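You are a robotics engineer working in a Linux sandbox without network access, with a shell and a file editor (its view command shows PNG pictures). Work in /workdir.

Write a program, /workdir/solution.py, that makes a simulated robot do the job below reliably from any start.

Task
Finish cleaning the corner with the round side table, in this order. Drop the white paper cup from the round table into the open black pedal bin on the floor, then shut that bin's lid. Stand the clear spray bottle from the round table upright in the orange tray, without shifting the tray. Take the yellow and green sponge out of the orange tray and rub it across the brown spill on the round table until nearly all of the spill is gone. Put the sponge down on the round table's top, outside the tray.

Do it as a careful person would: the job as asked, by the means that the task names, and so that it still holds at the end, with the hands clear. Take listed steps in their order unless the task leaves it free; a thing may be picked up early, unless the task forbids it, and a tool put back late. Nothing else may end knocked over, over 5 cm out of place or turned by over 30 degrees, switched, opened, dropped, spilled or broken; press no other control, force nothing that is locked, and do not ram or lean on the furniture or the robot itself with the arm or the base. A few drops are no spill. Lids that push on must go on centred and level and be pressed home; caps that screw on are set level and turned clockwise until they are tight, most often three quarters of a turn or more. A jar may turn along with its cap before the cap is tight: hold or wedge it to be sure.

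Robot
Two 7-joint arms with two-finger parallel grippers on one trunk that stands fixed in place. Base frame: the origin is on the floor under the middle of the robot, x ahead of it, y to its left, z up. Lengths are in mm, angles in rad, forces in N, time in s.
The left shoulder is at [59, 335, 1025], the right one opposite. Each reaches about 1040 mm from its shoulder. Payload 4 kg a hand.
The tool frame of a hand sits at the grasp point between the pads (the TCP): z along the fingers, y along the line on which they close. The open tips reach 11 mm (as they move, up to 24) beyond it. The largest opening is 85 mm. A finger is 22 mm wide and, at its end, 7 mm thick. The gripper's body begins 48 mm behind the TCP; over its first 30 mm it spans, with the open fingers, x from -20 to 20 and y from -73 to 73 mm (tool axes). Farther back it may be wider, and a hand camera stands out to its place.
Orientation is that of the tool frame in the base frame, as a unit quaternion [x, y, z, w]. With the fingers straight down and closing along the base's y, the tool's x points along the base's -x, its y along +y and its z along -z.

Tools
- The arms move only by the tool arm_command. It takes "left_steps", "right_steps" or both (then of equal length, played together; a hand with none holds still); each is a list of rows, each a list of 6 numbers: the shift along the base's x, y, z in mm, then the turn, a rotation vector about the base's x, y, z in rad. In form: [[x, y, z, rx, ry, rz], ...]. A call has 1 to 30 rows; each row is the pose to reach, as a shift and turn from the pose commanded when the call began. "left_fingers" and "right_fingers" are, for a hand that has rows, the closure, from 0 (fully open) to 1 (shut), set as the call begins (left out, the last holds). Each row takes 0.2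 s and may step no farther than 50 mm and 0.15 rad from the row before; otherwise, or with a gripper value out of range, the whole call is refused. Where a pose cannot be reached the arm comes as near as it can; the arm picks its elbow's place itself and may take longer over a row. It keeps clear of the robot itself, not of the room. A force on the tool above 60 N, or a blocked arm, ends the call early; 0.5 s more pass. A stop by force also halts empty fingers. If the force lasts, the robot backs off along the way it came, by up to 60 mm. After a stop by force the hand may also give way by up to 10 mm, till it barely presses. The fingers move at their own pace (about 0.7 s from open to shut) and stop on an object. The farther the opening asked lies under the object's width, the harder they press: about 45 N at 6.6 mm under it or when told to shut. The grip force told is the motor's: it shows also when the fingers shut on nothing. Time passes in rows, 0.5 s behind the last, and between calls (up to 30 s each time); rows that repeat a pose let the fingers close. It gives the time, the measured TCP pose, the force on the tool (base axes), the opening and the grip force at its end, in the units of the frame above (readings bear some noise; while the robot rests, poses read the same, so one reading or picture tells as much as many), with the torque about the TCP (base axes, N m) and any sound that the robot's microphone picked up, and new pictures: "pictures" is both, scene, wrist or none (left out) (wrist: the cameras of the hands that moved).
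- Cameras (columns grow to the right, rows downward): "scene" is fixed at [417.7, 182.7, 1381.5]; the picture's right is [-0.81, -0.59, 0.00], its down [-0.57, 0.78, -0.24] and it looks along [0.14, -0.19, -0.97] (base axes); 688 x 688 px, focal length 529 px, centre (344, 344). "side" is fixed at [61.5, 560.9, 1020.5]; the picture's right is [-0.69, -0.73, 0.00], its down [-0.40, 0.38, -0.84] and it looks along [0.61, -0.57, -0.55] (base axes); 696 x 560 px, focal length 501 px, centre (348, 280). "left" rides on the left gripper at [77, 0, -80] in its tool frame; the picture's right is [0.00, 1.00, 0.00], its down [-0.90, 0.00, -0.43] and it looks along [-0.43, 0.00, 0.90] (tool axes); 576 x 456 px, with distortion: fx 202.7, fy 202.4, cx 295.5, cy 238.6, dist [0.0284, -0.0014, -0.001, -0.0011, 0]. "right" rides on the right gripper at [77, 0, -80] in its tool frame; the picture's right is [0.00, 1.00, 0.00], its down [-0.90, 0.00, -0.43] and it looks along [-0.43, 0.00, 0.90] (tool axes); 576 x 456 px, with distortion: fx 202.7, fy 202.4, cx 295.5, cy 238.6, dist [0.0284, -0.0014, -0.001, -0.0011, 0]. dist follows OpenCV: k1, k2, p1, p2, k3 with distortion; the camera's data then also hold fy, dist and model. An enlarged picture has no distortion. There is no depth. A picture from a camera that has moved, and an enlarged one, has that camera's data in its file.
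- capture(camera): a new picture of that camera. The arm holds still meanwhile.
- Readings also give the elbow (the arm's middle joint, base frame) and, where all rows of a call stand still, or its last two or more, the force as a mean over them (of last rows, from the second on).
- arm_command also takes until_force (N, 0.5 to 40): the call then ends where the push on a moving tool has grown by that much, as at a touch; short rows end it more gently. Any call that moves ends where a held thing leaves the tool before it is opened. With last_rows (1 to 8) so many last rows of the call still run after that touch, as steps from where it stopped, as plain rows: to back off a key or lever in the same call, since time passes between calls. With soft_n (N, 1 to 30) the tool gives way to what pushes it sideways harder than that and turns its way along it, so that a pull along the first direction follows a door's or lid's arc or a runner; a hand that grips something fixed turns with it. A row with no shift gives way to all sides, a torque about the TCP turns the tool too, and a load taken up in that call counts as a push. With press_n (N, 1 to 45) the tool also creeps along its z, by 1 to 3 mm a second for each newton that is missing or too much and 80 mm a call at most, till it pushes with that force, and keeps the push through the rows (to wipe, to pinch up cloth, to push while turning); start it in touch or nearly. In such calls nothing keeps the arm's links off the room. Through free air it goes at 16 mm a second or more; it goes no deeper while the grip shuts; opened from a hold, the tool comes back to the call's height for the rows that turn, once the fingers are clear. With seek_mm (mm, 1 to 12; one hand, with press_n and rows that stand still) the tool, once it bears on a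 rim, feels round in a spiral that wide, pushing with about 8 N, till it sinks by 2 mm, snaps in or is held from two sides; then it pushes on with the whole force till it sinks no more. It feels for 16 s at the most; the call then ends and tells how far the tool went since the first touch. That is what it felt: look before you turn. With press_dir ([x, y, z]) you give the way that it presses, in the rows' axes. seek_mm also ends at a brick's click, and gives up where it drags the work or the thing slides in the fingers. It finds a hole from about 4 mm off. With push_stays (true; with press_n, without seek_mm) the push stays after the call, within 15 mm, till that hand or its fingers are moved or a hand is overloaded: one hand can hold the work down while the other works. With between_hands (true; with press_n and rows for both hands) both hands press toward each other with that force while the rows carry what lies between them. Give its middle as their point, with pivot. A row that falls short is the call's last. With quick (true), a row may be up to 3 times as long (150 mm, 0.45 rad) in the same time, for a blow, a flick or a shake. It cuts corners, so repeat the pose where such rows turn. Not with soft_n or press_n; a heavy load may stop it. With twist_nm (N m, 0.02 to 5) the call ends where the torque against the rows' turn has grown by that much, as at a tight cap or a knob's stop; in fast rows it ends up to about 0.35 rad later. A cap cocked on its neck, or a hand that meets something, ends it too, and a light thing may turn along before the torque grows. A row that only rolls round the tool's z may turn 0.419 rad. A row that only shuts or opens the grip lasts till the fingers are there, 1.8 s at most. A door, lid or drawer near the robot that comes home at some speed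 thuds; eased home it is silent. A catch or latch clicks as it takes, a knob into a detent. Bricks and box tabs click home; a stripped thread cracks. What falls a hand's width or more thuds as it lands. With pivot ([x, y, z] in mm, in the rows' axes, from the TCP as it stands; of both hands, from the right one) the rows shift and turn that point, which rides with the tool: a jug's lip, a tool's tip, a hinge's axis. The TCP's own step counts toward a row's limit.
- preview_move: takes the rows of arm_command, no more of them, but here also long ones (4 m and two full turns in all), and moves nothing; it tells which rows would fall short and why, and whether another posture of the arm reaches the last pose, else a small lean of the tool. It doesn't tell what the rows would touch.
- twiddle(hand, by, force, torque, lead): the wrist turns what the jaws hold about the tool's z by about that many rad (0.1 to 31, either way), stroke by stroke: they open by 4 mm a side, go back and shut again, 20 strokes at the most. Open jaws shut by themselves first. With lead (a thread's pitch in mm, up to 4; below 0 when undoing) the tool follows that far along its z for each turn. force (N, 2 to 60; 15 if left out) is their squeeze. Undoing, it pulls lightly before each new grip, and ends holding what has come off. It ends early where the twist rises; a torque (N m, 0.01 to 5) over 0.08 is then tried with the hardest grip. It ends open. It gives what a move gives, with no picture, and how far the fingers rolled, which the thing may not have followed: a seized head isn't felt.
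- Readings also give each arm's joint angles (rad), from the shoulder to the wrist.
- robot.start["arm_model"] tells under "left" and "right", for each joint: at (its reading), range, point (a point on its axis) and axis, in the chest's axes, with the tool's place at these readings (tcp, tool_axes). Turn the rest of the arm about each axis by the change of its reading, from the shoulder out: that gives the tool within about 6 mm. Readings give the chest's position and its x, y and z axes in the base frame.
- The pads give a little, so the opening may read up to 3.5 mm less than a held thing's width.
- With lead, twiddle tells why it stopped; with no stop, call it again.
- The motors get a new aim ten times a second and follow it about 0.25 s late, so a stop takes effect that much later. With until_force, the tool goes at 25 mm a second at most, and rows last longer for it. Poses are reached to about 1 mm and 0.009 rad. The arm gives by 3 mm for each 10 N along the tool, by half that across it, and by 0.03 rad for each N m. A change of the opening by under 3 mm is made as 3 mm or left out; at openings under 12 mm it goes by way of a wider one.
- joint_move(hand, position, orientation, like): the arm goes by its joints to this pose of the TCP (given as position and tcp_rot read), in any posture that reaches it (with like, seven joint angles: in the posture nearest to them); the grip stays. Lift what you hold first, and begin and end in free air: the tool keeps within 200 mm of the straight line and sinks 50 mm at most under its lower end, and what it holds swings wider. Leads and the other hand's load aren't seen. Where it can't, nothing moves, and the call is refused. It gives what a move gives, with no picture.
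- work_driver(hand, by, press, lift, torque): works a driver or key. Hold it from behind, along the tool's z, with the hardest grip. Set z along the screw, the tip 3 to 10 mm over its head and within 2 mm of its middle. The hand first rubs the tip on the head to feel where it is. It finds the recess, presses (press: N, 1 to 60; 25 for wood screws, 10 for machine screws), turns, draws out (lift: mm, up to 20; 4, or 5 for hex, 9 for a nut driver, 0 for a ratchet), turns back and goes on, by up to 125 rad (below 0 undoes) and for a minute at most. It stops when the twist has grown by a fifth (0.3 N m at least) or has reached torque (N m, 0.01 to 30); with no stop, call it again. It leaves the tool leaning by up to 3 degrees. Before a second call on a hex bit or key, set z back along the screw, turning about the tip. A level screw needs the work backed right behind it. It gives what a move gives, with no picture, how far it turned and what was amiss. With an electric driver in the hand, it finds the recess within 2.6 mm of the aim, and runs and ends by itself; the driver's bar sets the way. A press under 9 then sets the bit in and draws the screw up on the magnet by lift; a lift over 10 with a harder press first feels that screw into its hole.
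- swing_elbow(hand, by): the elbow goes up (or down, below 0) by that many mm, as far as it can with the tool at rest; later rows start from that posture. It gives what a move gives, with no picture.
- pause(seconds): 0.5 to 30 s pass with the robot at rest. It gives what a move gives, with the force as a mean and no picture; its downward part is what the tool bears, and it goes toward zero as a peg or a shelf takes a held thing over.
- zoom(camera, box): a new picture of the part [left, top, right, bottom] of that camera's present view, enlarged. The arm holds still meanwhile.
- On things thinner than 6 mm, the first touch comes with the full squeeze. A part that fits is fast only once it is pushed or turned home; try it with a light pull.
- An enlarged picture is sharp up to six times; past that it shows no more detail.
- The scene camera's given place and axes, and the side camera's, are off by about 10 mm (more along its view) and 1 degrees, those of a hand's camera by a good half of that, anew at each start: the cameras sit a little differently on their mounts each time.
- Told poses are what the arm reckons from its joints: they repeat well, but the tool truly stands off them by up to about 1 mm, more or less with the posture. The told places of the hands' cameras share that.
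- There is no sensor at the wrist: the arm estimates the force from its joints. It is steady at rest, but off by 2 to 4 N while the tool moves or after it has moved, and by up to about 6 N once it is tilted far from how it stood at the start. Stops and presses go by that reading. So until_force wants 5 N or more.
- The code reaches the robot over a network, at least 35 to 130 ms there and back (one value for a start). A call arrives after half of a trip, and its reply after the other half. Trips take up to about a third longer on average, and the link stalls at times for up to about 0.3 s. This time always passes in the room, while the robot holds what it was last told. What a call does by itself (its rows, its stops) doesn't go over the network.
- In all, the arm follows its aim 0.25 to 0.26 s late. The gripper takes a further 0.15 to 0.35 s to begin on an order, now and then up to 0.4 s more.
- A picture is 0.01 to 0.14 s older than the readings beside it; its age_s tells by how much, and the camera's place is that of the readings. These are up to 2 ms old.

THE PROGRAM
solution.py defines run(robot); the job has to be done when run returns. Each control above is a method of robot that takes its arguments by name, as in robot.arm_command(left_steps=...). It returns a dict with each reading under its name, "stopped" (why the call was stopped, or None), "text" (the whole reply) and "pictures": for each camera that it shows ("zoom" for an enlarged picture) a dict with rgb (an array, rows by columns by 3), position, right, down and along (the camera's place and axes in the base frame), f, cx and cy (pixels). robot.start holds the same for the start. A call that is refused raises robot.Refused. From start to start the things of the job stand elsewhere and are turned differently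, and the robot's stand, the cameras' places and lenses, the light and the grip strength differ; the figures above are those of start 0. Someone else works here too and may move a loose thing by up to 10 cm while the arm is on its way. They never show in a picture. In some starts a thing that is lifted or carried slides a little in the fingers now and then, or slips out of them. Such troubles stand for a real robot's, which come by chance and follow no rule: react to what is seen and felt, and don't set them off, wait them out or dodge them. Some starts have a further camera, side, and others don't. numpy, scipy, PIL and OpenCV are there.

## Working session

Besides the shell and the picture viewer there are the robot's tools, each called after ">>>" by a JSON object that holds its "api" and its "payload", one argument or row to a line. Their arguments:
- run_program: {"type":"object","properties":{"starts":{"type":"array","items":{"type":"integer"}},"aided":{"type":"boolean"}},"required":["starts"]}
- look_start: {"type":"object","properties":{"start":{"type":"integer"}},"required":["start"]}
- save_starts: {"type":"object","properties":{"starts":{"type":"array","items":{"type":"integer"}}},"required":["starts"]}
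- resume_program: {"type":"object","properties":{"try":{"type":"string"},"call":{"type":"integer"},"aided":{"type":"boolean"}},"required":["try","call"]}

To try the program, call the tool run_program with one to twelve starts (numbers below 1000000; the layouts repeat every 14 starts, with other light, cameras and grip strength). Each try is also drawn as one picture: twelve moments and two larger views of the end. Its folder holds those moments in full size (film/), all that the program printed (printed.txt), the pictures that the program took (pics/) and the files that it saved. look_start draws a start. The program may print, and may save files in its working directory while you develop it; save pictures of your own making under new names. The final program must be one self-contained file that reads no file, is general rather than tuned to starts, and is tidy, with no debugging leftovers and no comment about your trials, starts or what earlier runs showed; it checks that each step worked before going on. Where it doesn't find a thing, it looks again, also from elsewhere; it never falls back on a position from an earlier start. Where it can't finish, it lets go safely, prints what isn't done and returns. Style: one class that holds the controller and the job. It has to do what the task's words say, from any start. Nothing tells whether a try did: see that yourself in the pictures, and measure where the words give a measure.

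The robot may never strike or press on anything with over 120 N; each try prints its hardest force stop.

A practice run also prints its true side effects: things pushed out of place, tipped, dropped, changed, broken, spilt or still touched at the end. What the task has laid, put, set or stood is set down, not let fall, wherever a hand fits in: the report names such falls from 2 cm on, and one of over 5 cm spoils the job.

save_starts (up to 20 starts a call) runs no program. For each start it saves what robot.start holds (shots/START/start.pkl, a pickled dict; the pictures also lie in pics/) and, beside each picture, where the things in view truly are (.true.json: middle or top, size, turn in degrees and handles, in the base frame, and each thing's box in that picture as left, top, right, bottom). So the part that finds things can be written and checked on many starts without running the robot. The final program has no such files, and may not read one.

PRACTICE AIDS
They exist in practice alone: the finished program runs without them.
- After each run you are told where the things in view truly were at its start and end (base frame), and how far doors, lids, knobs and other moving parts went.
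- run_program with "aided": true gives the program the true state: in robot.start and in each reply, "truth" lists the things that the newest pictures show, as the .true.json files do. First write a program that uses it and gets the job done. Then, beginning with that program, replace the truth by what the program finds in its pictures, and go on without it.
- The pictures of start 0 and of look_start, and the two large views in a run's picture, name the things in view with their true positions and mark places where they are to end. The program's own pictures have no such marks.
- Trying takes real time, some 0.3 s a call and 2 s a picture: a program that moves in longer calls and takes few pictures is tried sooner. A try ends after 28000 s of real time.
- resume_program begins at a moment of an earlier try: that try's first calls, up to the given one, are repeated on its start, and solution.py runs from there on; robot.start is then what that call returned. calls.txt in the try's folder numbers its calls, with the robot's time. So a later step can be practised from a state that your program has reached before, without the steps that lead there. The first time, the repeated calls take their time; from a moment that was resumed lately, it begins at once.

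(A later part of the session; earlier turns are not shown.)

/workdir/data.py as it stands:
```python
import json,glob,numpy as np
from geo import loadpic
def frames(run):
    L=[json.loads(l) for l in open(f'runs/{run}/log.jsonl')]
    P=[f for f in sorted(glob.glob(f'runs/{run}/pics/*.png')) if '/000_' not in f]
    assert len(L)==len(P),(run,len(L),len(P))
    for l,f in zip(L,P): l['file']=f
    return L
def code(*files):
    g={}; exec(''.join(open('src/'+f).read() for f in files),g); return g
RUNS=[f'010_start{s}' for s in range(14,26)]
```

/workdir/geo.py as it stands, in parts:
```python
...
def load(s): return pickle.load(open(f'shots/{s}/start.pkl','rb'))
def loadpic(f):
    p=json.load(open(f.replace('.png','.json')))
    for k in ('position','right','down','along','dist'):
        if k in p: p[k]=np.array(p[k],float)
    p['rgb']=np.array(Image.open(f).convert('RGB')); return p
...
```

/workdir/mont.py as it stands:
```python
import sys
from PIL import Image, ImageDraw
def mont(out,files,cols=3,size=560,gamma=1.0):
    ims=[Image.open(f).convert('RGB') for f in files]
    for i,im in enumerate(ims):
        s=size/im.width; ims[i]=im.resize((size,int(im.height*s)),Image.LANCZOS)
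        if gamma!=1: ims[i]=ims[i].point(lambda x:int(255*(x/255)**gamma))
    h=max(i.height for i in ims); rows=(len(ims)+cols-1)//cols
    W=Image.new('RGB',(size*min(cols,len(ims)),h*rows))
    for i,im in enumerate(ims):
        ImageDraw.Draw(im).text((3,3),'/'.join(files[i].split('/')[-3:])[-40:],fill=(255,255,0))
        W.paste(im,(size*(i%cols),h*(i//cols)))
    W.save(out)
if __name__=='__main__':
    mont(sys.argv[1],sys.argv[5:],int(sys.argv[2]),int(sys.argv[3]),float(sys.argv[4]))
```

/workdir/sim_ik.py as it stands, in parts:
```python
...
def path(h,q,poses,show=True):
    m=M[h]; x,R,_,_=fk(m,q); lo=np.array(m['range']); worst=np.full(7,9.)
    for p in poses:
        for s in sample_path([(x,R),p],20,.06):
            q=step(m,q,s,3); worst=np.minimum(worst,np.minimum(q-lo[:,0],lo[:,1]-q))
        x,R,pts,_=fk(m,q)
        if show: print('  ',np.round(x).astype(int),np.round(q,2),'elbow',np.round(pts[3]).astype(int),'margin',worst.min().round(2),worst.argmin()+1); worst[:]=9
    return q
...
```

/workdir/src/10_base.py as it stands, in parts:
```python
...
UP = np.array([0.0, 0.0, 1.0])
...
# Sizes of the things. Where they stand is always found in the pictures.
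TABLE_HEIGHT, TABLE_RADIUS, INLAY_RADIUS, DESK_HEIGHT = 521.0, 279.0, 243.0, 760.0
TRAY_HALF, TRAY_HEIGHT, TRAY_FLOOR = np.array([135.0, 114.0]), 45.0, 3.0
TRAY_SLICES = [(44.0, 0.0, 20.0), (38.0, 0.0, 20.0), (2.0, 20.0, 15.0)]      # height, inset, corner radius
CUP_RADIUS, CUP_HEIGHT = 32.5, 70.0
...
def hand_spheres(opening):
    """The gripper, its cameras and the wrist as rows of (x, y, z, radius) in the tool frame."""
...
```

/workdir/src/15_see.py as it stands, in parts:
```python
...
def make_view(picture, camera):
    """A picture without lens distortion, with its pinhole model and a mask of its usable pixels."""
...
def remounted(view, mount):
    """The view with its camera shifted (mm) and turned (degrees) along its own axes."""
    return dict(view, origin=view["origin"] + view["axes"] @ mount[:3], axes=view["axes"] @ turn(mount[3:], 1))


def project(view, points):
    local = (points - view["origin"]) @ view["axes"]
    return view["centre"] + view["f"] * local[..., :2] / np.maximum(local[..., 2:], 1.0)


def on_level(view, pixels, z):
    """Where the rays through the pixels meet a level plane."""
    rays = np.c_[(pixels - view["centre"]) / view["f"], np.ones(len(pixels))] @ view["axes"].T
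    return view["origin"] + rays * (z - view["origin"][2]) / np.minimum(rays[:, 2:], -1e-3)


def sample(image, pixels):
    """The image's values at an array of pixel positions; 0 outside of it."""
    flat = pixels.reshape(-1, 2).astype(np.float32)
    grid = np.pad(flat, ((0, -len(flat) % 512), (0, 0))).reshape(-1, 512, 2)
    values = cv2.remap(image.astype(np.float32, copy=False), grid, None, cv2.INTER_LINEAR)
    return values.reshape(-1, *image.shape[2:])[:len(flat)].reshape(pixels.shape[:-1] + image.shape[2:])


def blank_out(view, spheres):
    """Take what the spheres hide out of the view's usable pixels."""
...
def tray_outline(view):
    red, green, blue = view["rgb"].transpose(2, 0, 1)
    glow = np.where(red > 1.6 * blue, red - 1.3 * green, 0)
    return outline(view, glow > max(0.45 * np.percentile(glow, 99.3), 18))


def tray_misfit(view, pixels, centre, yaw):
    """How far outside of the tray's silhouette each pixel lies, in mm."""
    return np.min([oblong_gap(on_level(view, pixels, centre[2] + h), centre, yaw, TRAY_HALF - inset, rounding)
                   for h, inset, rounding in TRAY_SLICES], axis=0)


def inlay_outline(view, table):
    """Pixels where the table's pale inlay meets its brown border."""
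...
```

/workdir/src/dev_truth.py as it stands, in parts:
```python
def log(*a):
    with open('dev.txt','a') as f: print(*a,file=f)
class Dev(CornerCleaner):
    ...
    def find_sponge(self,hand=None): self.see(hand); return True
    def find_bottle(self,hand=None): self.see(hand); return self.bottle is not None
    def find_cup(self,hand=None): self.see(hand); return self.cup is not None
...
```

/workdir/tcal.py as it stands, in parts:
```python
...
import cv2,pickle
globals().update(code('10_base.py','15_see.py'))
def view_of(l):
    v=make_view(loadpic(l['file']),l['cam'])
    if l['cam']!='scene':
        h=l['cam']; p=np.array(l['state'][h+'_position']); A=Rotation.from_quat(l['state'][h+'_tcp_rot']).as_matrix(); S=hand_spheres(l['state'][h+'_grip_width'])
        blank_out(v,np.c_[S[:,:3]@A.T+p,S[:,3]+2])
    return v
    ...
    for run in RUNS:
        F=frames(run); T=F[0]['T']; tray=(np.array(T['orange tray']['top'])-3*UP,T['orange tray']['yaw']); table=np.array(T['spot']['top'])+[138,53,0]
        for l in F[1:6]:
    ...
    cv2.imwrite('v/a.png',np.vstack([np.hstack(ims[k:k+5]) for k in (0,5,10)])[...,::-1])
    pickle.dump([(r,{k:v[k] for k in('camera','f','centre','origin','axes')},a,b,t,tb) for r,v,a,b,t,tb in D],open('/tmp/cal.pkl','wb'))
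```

View /workdir/v/a.png

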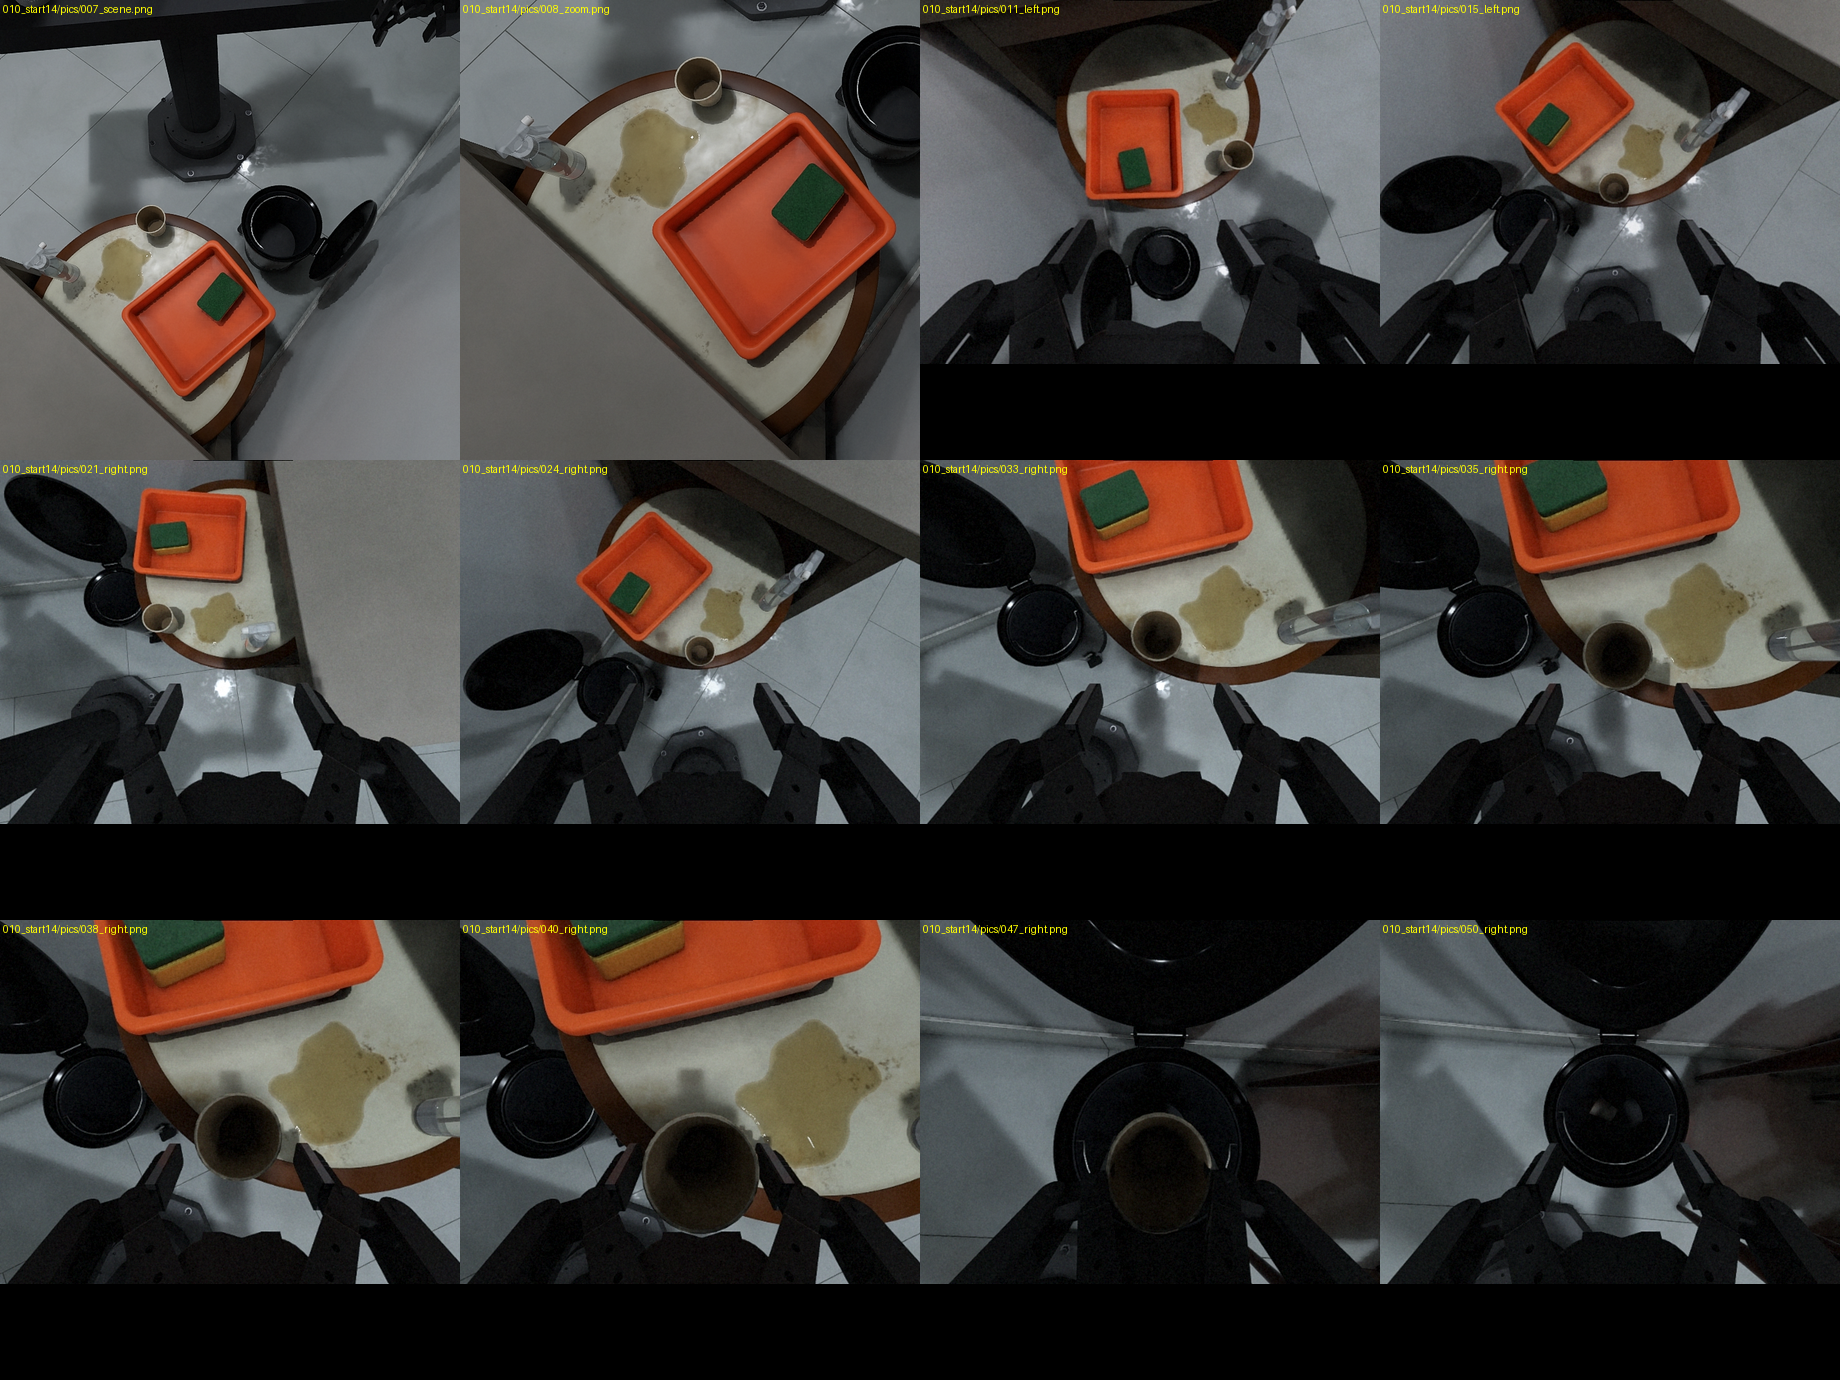

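View /workdir/v/b.png

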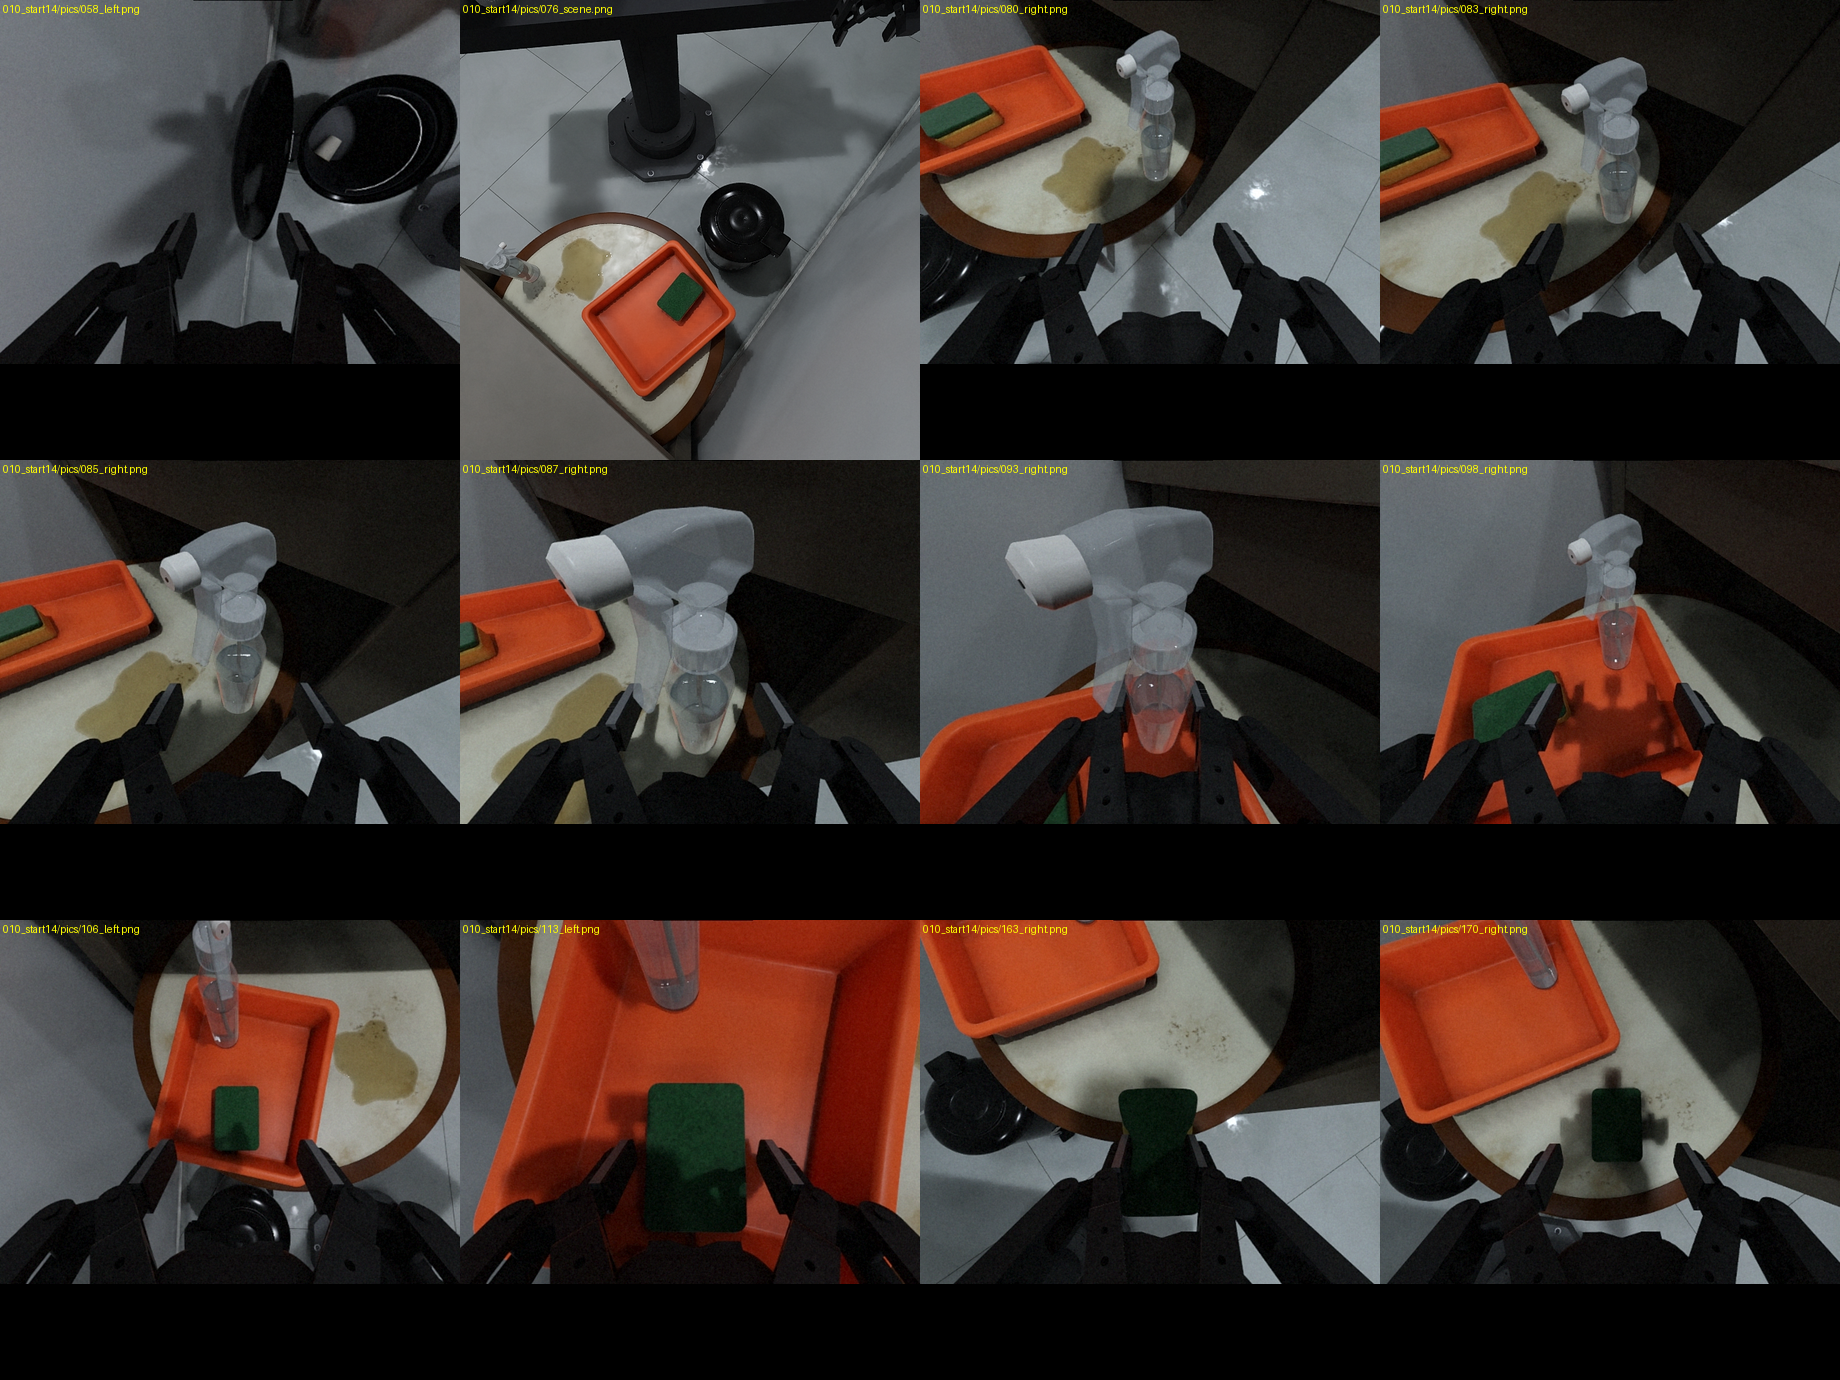

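```bash
cd /workdir; cat > t1.py <<'E'
from data import *
import pickle,time
g=code('10_base.py','15_see.py'); globals().update(g)
D=pickle.load(open('/tmp/cal.pkl','rb'))
runs=sorted({d[0] for d in D}); cams=['scene','left','right']
SIG={'scene':np.r_[10,10,15,1,1,1.],'left':np.r_[6,6,8,.6,.6,.6],'right':np.r_[6,6,8,.6,.6,.6]}
def res_run(run,x,shape,free=False):
    g['TRAY_SLICES']=[(44,shape[1],shape[2]),(38+shape[5],shape[1],shape[2]),(2,shape[3],shape[4])]
    out=[]
    for r,v,a,b,tray,table in D:
        if r!=run: continue
        m=x[6*cams.index(v['camera']):][:6]; w=remounted(v,m)
        t=table+np.r_[x[18:20],0]; c=tray[0]+np.r_[x[20:22],0]; yaw=tray[1]+x[22]
        out.append(tray_misfit(w,a[::3],c,yaw)); out.append(np.linalg.norm(on_level(w,b[::2],t[2])-t,axis=1)-shape[0])
    e=np.concatenate(out); e=np.sign(e)*np.sqrt(2*np.log1p((e/1.5)**2/2))*1.5*0.5
    pri=np.concatenate([x[6*k:6*k+6]/SIG[c] for k,c in enumerate(cams)])
    return np.r_[e,pri,x[18:23]/(300 if free else 0.3)]
shape=np.array([243.,0,20,20,15,0]); X={r:np.zeros(23) for r in runs}
for it in range(4):
    for r in runs: X[r]=least_squares(lambda x:res_run(r,x,shape),X[r]).x
    # joint GN step via Schur
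    H=np.zeros((6,6)); G=np.zeros(6)
    for r in runs:
        f=res_run(r,X[r],shape); z=np.r_[X[r],shape]
        J=np.array([(res_run(r,(z+d)[:23],(z+d)[23:])-f)/0.02 for d in 0.02*np.eye(29)]).T
        A,B=J[:,:23],J[:,23:]; P=B-A@np.linalg.lstsq(A,B,rcond=None)[0]; H+=P.T@P; G+=P.T@f
    shape=shape-np.linalg.solve(H+np.eye(6)*0.3,G); print(shape.round(2))
for r in runs:
    t=time.time(); s=least_squares(lambda x:res_run(r,x,shape,True),np.r_[np.zeros(18),10,-10,10,10,2]); x=s.x
    print(r,'err',x[18:].round(1),'mounts',x[:18].round(1),'rms',np.sqrt(np.mean(s.fun[:-23]**2)).round(2)*2,round(time.time()-t,1))
E
python3 t1.py
```

```text
[248.81   0.98  19.76  22.12  15.1   -1.27]
[247.21   1.58  19.57  22.12  15.1   -1.7 ]
[247.03   1.63  19.5   22.94  15.1   -1.82]
[247.     1.63  19.48  22.94  15.1   -1.82]
010_start14 err [-0.9  0.4 -0.8  1.2 -0. ] mounts [ 6.1 -2.8 15.1  0.3 -0.3 -0.2  0.5  1.9  1.6 -0.1 -0.8  0.  -1.9 -2.7
 -8.2 -0.1  0.2  0.2] rms 0.94 0.2
010_start15 err [-0.9  1.1 -0.3  1.9 -0.3] mounts [ 5.7  0.5  0.6 -0.8 -0.9 -0.1 -1.2  0.7  0.6 -0.6 -0.2  0.1 -1.  -3.7
 14.   0.1 -0.5 -0. ] rms 0.84 0.2
010_start16 err [ 0.4 -1.4  0.4 -1.5 -0.2] mounts [ -0.9   2.6  21.1   0.1  -0.3  -0.2   3.1  -2.4   3.5   0.1  -0.1  -0.2
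   0.1   1.1 -10.2   0.3  -0.4   0.5] rms 0.78 0.3
010_start17 err [ 1.  -1.   0.2 -1.3  0.1] mounts [ 0.   6.7  4.6  0.1  0.7  0.9  1.7 -5.7 -4.7  0.3 -0.6 -0.   2.8 -6.8
 12.7  0.2 -0.2 -0.3] rms 0.94 0.2
010_start18 err [ 2.4 -1.1  2.9 -0.3 -0.3] mounts [ 4.7 -2.1 15.1 -0.4 -0.9 -0.2 -3.1  2.4 -2.4  0.3  0.7 -0.2 -0.8 -4.5
  5.  -0.  -0.3  0.2] rms 0.94 0.3
010_start19 err [ 0.9  1.4 -0.3  1.1  0.4] mounts [-9.7 -2.2 -0.6 -0.5 -0.4 -0.2  1.  -1.3 -5.7  0.1  0.3 -0.   1.8 -7.6
 11.4  0.2 -0.4 -0. ] rms 0.96 0.2
010_start20 err [ 1.3  1.3  1.6  0.9 -0.2] mounts [  6.1  -9.8 -10.5   0.2  -0.4   0.4  -1.   -4.5  -0.6   0.4   0.4   0.7
   3.2  -9.4 -13.6  -0.   -0.1  -0.3] rms 0.92 0.2
010_start21 err [-1.1  0.2 -0.9 -0.4 -0.2] mounts [ 5.2 -0.7 20.3  0.9  1.3  0.4  6.3 -2.3  8.1 -0.6 -0.2  0.3 -3.8 -3.1
  0.2  0.2 -0.3 -0.3] rms 0.92 0.2
010_start22 err [-1.1 -0.2 -1.7 -0.3  0.2] mounts [-1.3 -1.8  0.8 -0.8  0.4  0.8  0.5 -5.6  4.7 -0.   0.1  0.2  2.9 -1.3
  4.3  0.4 -0.4 -0.4] rms 0.88 0.3
010_start23 err [ 1.  -1.2 -0.3 -0.6  0.5] mounts [  3.   -6.1 -10.1  -0.5  -0.5   0.   -1.2  -1.6 -14.1  -0.3   0.5  -0.
  -2.4  -1.6  -3.6   0.5   0.2  -0.1] rms 1.04 0.2
010_start24 err [ 1.9  0.1  2.   0.4 -0.2] mounts [-3.7 -2.4  3.4  0.5 -0.2  0.7 -0.2 -2.5 -9.1 -0.4 -0.7 -0.4  0.5 -3.3
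  7.4 -0.2 -0.1  0.2] rms 1.06 0.3
010_start25 err [ 0.1  1.1 -0.4  0.4  0. ] mounts [ 3.3  6.3 19.8  0.6 -0.4  0.1  0.9 -3.8  8.6 -0.3 -0.6  0.2  0.8 -3.1
 -7.   0.  -0.  -0.1] rms 0.96 0.3
```

```bash
cd /workdir; sed -i 's/521.0, 279.0, 243.0, 760.0/521.0, 279.0, 247.0, 760.0/; s/TRAY_SLICES = \[(44.0, 0.0, 20.0), (38.0, 0.0, 20.0), (2.0, 20.0, 15.0)\]/TRAY_SLICES = [(44.0, 1.6, 19.5), (36.0, 1.6, 19.5), (2.0, 23.0, 15.0)]/' src/10_base.py; cat runs/010_start14/pics/008_zoom.json runs/010_start14/pics/007_scene.json; echo; python3 - <<'E'
from geo import *
import numpy as np
for s in range(0,40):
    d=load(s); p=d['pictures']['scene']
    print(s,np.round(p['position']),np.round(p['along'],2),round(p['f']),p['rgb'].shape[:2],'side' in d['pictures'],[int(d['pictures'][c]['rgb'].mean()) for c in ('scene','left','right')], sorted(d['pictures']['left'].keys()) if s==0 else '')
E
```

```text
{"position": [857.7, 23.9, 1361.9], "right": [0.1196, 0.9928, 0.0], "down": [0.9529, -0.1148, -0.2807], "along": [-0.2787, 0.0336, -0.9598], "f": 832.0, "cx": 544.1, "cy": 143.9, "age_s": 0.105}{"position": [857.7, 23.9, 1361.9], "right": [0.1196, 0.9928, 0.0], "down": [0.9529, -0.1148, -0.2807], "along": [-0.2787, 0.0336, -0.9598], "f": 526.0, "cx": 344.0, "cy": 344.0, "age_s": 0.119}
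0 [ 418.  183. 1382.] [ 0.14 -0.19 -0.97] 529 (688, 688) True [82, 76, 73] ['age_s', 'along', 'cx', 'cy', 'dist', 'down', 'f', 'fy', 'model', 'position', 'rgb', 'right']
1 [ 816.   84. 1375.] [-0.27 -0.05 -0.96] 526 (688, 688) True [89, 68, 78] 
2 [ 214.  -70. 1551.] [ 0.36  0.14 -0.92] 663 (688, 688) True [83, 56, 71] 
3 [ 921.   -0. 1355.] [-0.28  0.09 -0.95] 553 (688, 688) True [92, 68, 68] 
4 [ 766.   72. 1400.] [-0.15 -0.03 -0.99] 518 (688, 688) True [92, 90, 91] 
5 [ 884.   -7. 1339.] [-0.35  0.02 -0.94] 524 (688, 688) True [75, 63, 64] 
6 [ 318.  209. 1373.] [ 0.3  -0.14 -0.94] 544 (688, 688) True [85, 62, 60] 
7 [ 891.  -24. 1356.] [-0.32  0.   -0.95] 525 (688, 688) True [91, 75, 91] 
8 [ 742.  112. 1402.] [-0.17 -0.06 -0.98] 554 (688, 688) True [82, 67, 77] 
9 [ 298.  235. 1352.] [ 0.35 -0.22 -0.91] 547 (688, 688) True [91, 75, 79] 
10 [ 671.  195. 1396.] [-0.22 -0.15 -0.96] 543 (688, 688) True [74, 56, 70] 
11 [ 855.    7. 1351.] [-0.32  0.01 -0.95] 522 (688, 688) True [99, 82, 87] 
12 [ 661.   96. 1400.] [-0.07 -0.16 -0.99] 562 (688, 688) True [80, 61, 78] 
13 [ 562.  181. 1404.] [ 0.03 -0.12 -0.99] 543 (688, 688) True [87, 70, 75] 
14 [ 858.   24. 1362.] [-0.28  0.03 -0.96] 526 (688, 688) True [79, 62, 76] 
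15 [ 860.   10. 1362.] [-0.27  0.05 -0.96] 531 (688, 688) True [84, 62, 87] 
16 [ 764.  129. 1405.] [-0.17 -0.14 -0.98] 601 (688, 688) True [70, 72, 74] 
17 [ 731.  252. 1385.] [-0.17 -0.21 -0.96] 551 (688, 688) True [85, 70, 86] 
18 [ 668.  140. 1402.] [-0.01 -0.09 -1.  ] 554 (688, 688) True [85, 73, 82] 
19 [ 377.  137. 1384.] [ 0.24 -0.13 -0.96] 553 (688, 688) True [96, 48, 91] 
20 [ 788.   77. 1378.] [-0.24  0.01 -0.97] 528 (688, 688) True [95, 74, 74] 
21 [ 376.  138. 1376.] [ 0.28 -0.17 -0.95] 548 (688, 688) True [87, 66, 77] 
22 [ 733.  140. 1401.] [-0.18 -0.08 -0.98] 525 (688, 688) True [70, 83, 72] 
23 [ 698.  192. 1392.] [-0.2  -0.18 -0.96] 533 (688, 688) True [81, 83, 74] 
24 [ 392.  257. 1383.] [ 0.18 -0.22 -0.96] 554 (688, 688) True [101, 73, 100] 
25 [ 251.  220. 1333.] [ 0.38 -0.22 -0.9 ] 540 (688, 688) True [69, 62, 67] 
26 [ 382.   78. 1386.] [ 0.26 -0.08 -0.96] 549 (688, 688) True [97, 78, 87] 
27 [ 924.   41. 1356.] [-0.31  0.05 -0.95] 533 (688, 688) True [84, 69, 71] 
28 [ 797.   82. 1379.] [-0.25 -0.04 -0.97] 526 (688, 688) True [82, 68, 70] 
29 [ 661.   77. 1404.] [-0.06 -0.07 -1.  ] 587 (688, 688) True [84, 62, 79] 
30 [ 646.  133. 1414.] [-0.02 -0.03 -1.  ] 486 (688, 688) True [82, 76, 81] 
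31 [ 633.  133. 1410.] [-0.02 -0.06 -1.  ] 532 (688, 688) True [90, 70, 88] 
32 [ 701.   87. 1406.] [-0.1  -0.04 -0.99] 504 (688, 688) True [88, 70, 81] 
33 [ 851.  -27. 1352.] [-0.31  0.05 -0.95] 530 (688, 688) True [79, 62, 61] 
34 [ 667.   85. 1404.] [-0.11  0.01 -0.99] 534 (688, 688) True [81, 66, 62] 
35 [ 769.  -40. 1392.] [-0.17  0.01 -0.98] 504 (688, 688) True [82, 59, 69] 
36 [ 732.  232. 1389.] [-0.17 -0.19 -0.97] 544 (688, 688) True [77, 64, 71] 
37 [ 826.   92. 1376.] [-0.29 -0.06 -0.96] 532 (688, 688) True [84, 60, 73] 
38 [ 697.  146. 1398.] [-0.22 -0.08 -0.97] 528 (688, 688) True [72, 61, 72] 
39 [ 842.   -2. 1356.] [-0.31  0.01 -0.95] 506 (688, 688) True [86, 66, 77] 
```

```bash
cd /workdir; python3 mont.py v/a.png 7 270 1.0 $(for s in $(seq 0 34); do echo shots/$s/pics/000_scene.png; done)
```

```text
(no output)
```

View /workdir/v/a.png

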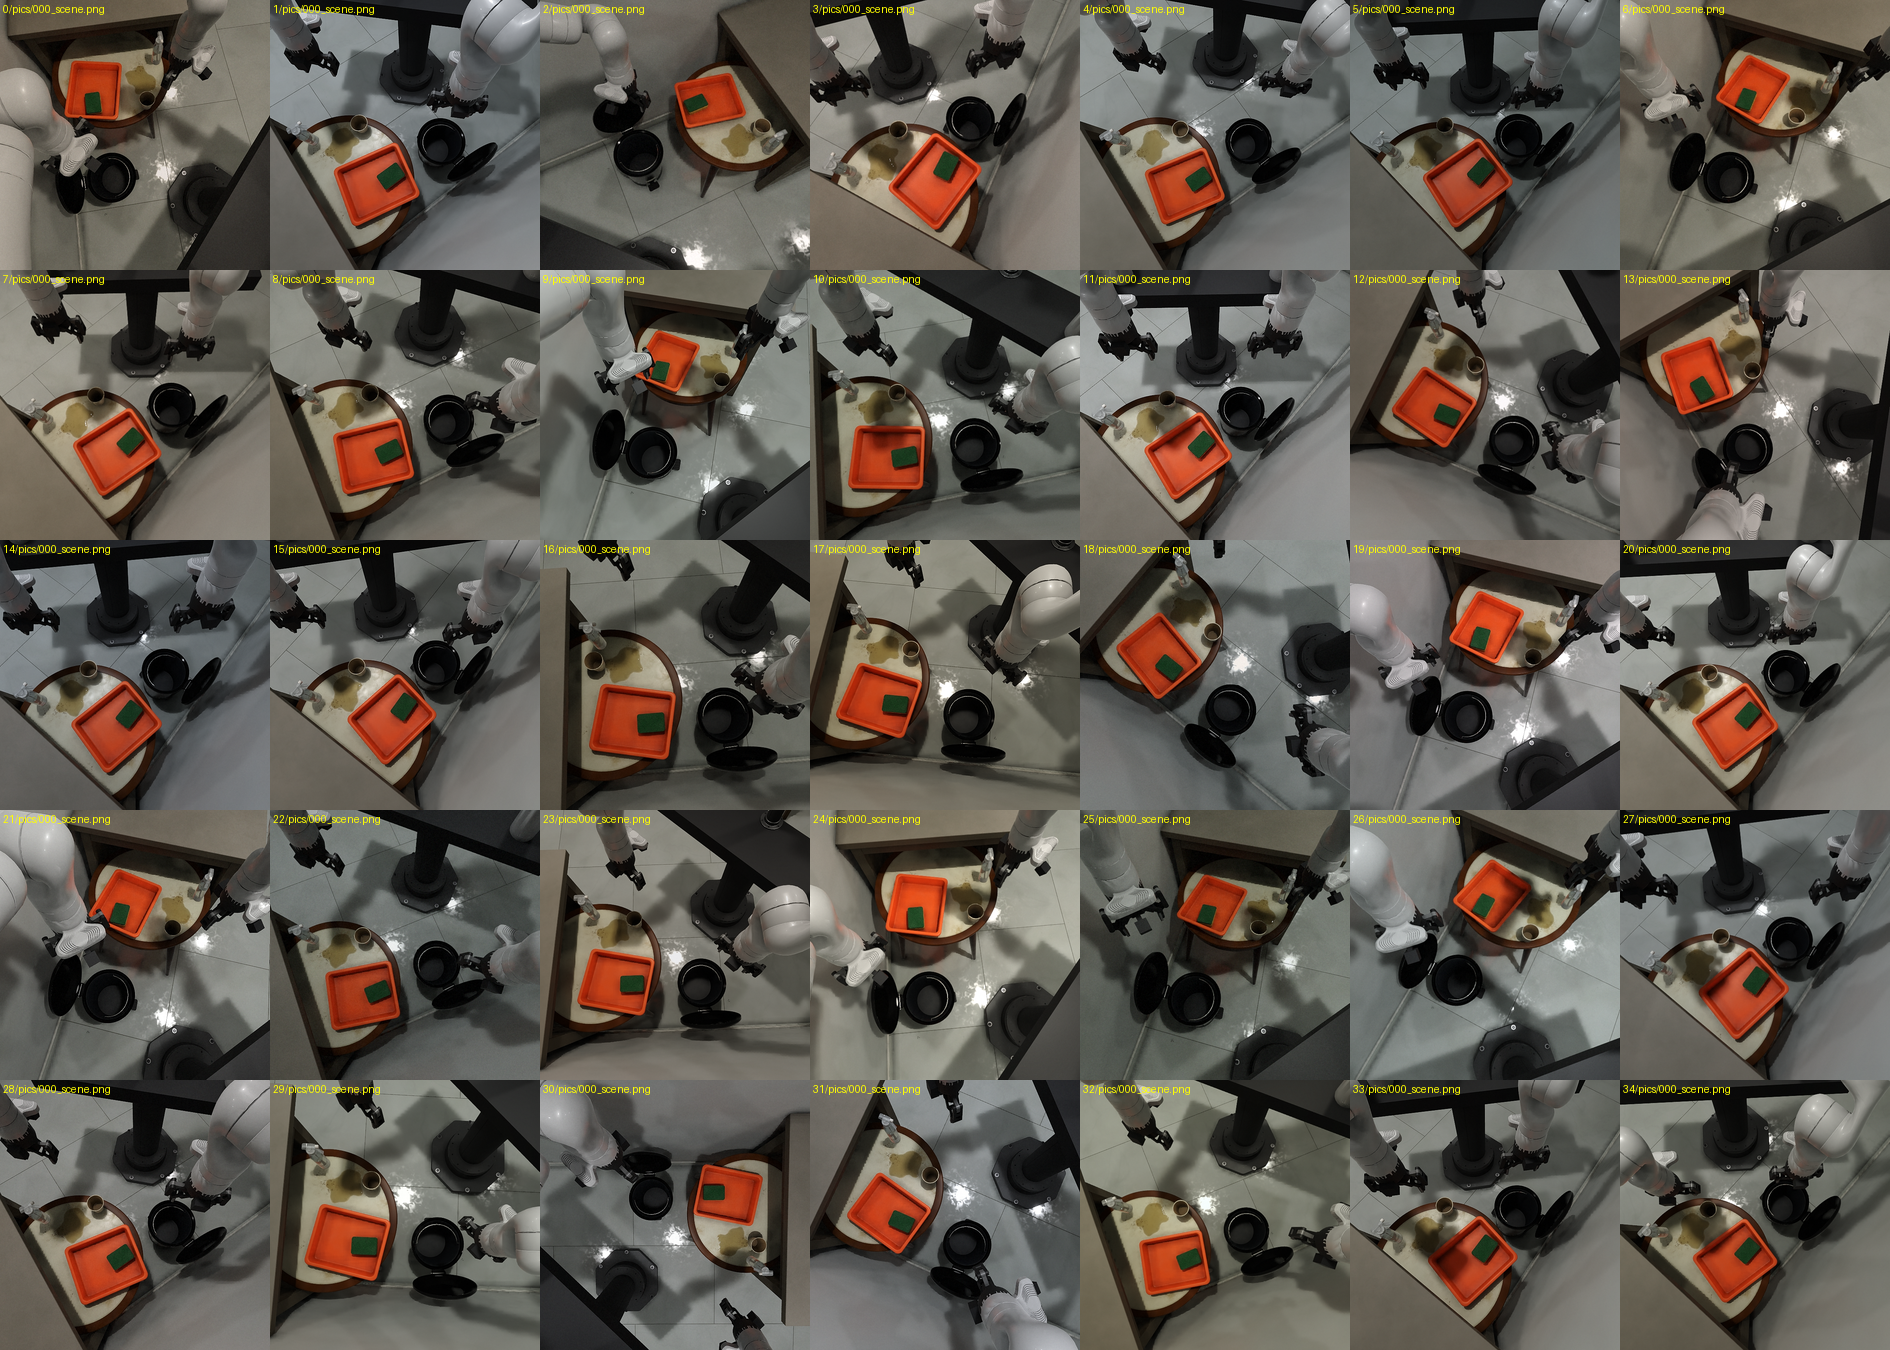

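```bash
cd /workdir; cat > src/20_match.py <<'E'


# ---------------------------------------------------------------- matching shapes to pictures

def edge_field(view):
    """Edge strength and direction as doubled-angle vectors, sharp and then ever more spread out."""
    if "edges" not in view["fields"]:
        tone = np.log(view["rgb"] + 12)
        gx, gy = cv2.Scharr(tone, -1, 1, 0) / 32, cv2.Scharr(tone, -1, 0, 1) / 32
        field = cv2.GaussianBlur(np.dstack([(gx * gx - gy * gy).sum(-1), 2 * (gx * gy).sum(-1)]), (0, 0), 0.7)
        size = np.linalg.norm(field, axis=-1, keepdims=True)
        floor = 0.0008 + 4 * np.median(size[view["free"] > 0])
        field *= view["free"][..., None] / np.sqrt((size + floor) * (size + 1e-9)) * np.sqrt(size / (size + floor))
        levels = [field] + [cv2.GaussianBlur(field, (0, 0), blur) * gain for blur, gain in ((2, 1.3), (4, 2), (8, 3))]
        view["fields"]["edges"] = np.hstack(levels)
    return view["fields"]["edges"]


def edge_match(view, lines, spread):
    """How well each row of lines, given as (rows, lines, points, 3), lies on edges; spread is the slack in mm."""
    pixels = project(view, lines)
    middles, spans = (pixels[:, :, 1:] + pixels[:, :, :-1]) / 2, np.diff(pixels, axis=2)
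    depth = np.maximum((lines[:, :1, :1] - view["origin"]) @ view["axes"][:, 2], 30)
    level = np.clip(np.round(np.log2(view["f"] * spread / depth)), 0, 3)
    usable = sample(view["free"], middles)
    middles[..., 0] += level * view["free"].shape[1]
    field = sample(edge_field(view), middles)
    dx, dy = spans[..., 0], spans[..., 1]
    match = (field[..., 0] * (dy * dy - dx * dx) - 2 * field[..., 1] * dx * dy) / (dx * dx + dy * dy + 1e-6)
    return (usable * np.minimum(match, 1)).mean(axis=(1, 2)) / (0.5 + 0.5 * usable.mean(axis=(1, 2)))


def square_to(axes):
    """Two unit vectors square to each axis and to each other."""
    first = np.cross(axes, [0.31, 0.83, 0.05])
    first /= np.linalg.norm(first, axis=-1, keepdims=True)
    return first, np.cross(axes, first)


def ring(feet, axes, height, radius, count=32):
    """For each foot and axis, one closed line round the axis."""
    first, second = square_to(axes)
    a = np.linspace(0, 2 * np.pi, count + 1)[:, None]
    spokes = np.cos(a) * first[..., None, :] + np.sin(a) * second[..., None, :]
    return ((feet + height * axes)[:, None] + radius * spokes)[:, None]


def facing(view, feet, axes):
    """The camera's height along each axis, its distance from it, and the directions to it and aside."""
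    offset = view["origin"] - feet
    height = (offset * axes).sum(axis=-1, keepdims=True)
    distance = np.linalg.norm(offset - height * axes, axis=-1, keepdims=True) + 1e-6
    toward = (offset - height * axes) / distance
    return height, distance, toward, np.cross(axes, toward)


def flanks(view, feet, axes, low, high, count):
    """The two lines that bound a cone in the view; low and high are (height, radius)."""
    height, distance, toward, aside = facing(view, feet, axes)
    cosine = np.clip((low[1] + (height - low[0]) * (high[1] - low[1]) / (high[0] - low[0])) / distance, -1, 1)
    spokes = np.stack([cosine * toward + side * np.sqrt(1 - cosine ** 2) * aside for side in (-1, 1)], axis=1)
    heights, radii = np.linspace(low, high, count + 1).T[..., None]
    return feet[:, None, None] + heights * axes[..., None, None, :] + radii * spokes[:, :, None]


def near_arc(view, feet, axes, height, radius, count):
    """The part of a ring that faces the camera."""
    _, _, toward, aside = facing(view, feet, axes)
    a = np.linspace(-1.2, 1.2, count + 1)[:, None]
    return ((feet + height * axes)[:, None] + radius * (np.cos(a) * toward[:, None] + np.sin(a) * aside[:, None]))[:, None]


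def colours(view, points):
    """The colour at each point, and whether it can be seen."""
    pixels = project(view, points)
    return sample(view["rgb"], pixels) + 4, sample(view["free"], pixels)


def grid(*ranges):
    return np.stack(np.meshgrid(*ranges, indexing="ij"), axis=-1).reshape(-1, len(ranges)).astype(float)


def spots(centre, radius, step):
    """Grid points within a circle, as (x, y)."""
    offsets = grid(*[np.arange(-radius, radius + 1, step)] * 2)
    return centre[:2] + offsets[np.linalg.norm(offsets, axis=1) <= radius]


def best_match(score, guesses, steps):
    """The (score, parameters) of the best guess, after the most promising few are refined on ever finer grids."""
    steps = np.array(steps, float)
    values = np.concatenate([score(part, 0.6 * steps[0]) for part in np.array_split(guesses, len(guesses) // 2000 + 1)])
    seeds = []
    for _ in range(12):
        seeds.append(guesses[np.argmax(values)])
        values[(abs(guesses - seeds[-1]) < 2.5 * steps).all(axis=1)] = -np.inf
    offsets = grid(*[(0, -1, 1)] * len(steps)) * steps
    for scale in (0.6, 0.45, 0.3, 0.2, 0.15, 0.1, 0.06):
        trials = np.array(seeds)[:, None] + scale * offsets
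        values = score(trials.reshape(-1, len(steps)), 0.6 * scale * steps[0]).reshape(len(seeds), -1)
        seeds = trials[np.arange(len(seeds)), values.argmax(axis=1)]
    return values.max(), seeds[values.max(axis=1).argmax()]
E
cat > tdet.py <<'E'
"""offline harness: calibrated views of recorded frames"""
from data import *
import cv2,pickle,os,time
G=code('10_base.py','15_see.py','20_match.py'); globals().update(G)
cams=['scene','left','right']
SIG={'scene':np.r_[10,10,15,1,1,1.],'left':np.r_[6,6,8,.6,.6,.6],'right':np.r_[6,6,8,.6,.6,.6]}
def hand_pose(l,h): return np.array(l['state'][h+'_position']),Rotation.from_quat(l['state'][h+'_tcp_rot']).as_matrix()
def raw_view(l):
    v=make_view(loadpic(l['file']),l['cam'])
    for h in ('left','right'):
        if l['cam'] in(h,'scene'):
            p,A=hand_pose(l,h); S=hand_spheres(l['state'][h+'_grip_width'])
            if l.get('load',{}).get(h): S=np.vstack([S,l['load'][h]])
            blank_out(v,np.c_[S[:,:3]@A.T+p,S[:,3]+2])
    return v
def truths(T):
    return np.array(T['spot']['top'])+[138,53,0],(np.array(T['orange tray']['top'])-3*UP,T['orange tray']['yaw'])
def mounts(run):
    f=f'/tmp/mounts_{run}.pkl'
    if os.path.exists(f): return pickle.load(open(f,'rb'))
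    F=frames(run); table,tray=truths(F[0]['T']); V=[raw_view(l) for l in F[1:6]]; O=[(tray_outline(v),inlay_outline(v,table)) for v in V]
    def res(x):
        out=[]
        for v,(a,b) in zip(V,O):
            w=remounted(v,x[6*cams.index(v['camera']):][:6]); t=table+np.r_[x[18:20],0]
            out+=[tray_misfit(w,a[::3],tray[0]+np.r_[x[20:22],0],tray[1]+x[22]),np.linalg.norm(on_level(w,b[::2],t[2])-t,axis=1)-INLAY_RADIUS]
        e=np.concatenate(out); e=np.sign(e)*np.sqrt(2*np.log1p((e/1.5)**2/2))*1.5*0.5
        return np.r_[e,np.concatenate([x[6*k:6*k+6]/SIG[c] for k,c in enumerate(cams)]),x[18:]/300]
    x=least_squares(res,np.zeros(23)).x; m={c:x[6*k:6*k+6] for k,c in enumerate(cams)}; pickle.dump(m,open(f,'wb')); return m
def view_of(run,l): return remounted(raw_view(l),mounts(run)[l['cam']])
def draw(v,lines,col=(0,255,255),im=None,gain=1.4):
    if im is None: im=np.clip(v['rgb']*gain*(0.6+0.4*v['free'][...,None]),0,255).astype(np.uint8)
    for L in lines:
        for l in project(v,L).reshape(-1,L.shape[-2],2): cv2.polylines(im,[np.round(np.clip(l,-2000,2000)*8).astype(np.int32)],False,col,1,cv2.LINE_AA,3)
    return im
def sheet(ims,cols,w,out='v/a.png'):
    ims=[cv2.resize(i,(w,int(w*i.shape[0]/i.shape[1])),interpolation=cv2.INTER_AREA) for i in ims]; h=max(len(i) for i in ims)
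    ims=[np.pad(i,((0,h-len(i)),(0,0),(0,0))) for i in ims]; ims+=[ims[0]*0]*(-len(ims)%cols)
    cv2.imwrite(out,np.vstack([np.hstack(ims[k:k+cols]) for k in range(0,len(ims),cols)])[...,::-1])
def crop(v,im,point,r):
    c=project(v,point); h=int(min(v['f']*r/max((point-v['origin'])@v['axes'][:,2],50),260)); P=np.pad(im,((600,600),(600,600),(0,0))); x,y=np.clip(np.round(c).astype(int),-200,900)+600
    return P[y-h:y+h,x-h:x+h]
E
cat > t2.py <<'E'
from tdet import *
ims=[]
for run in RUNS[:12:2]:
    F=frames(run)
    for l in [F[1],F[3]]+[l for l in F if l['who'][1]=='find_bottle'][1:5:3]:
        v=view_of(run,l); f=edge_field(v)[:,:v['free'].shape[1]]
        a=np.arctan2(f[...,1],f[...,0]); m=np.linalg.norm(f,axis=-1)
        im=cv2.cvtColor(np.dstack([(a/np.pi*90+90),np.full(m.shape,200),m*255]).astype(np.uint8),cv2.COLOR_HSV2RGB)
        if len(ims)<12: ims.append(im)
sheet(ims,4,470)
E
python3 t2.py
```

```text
(no output)
```

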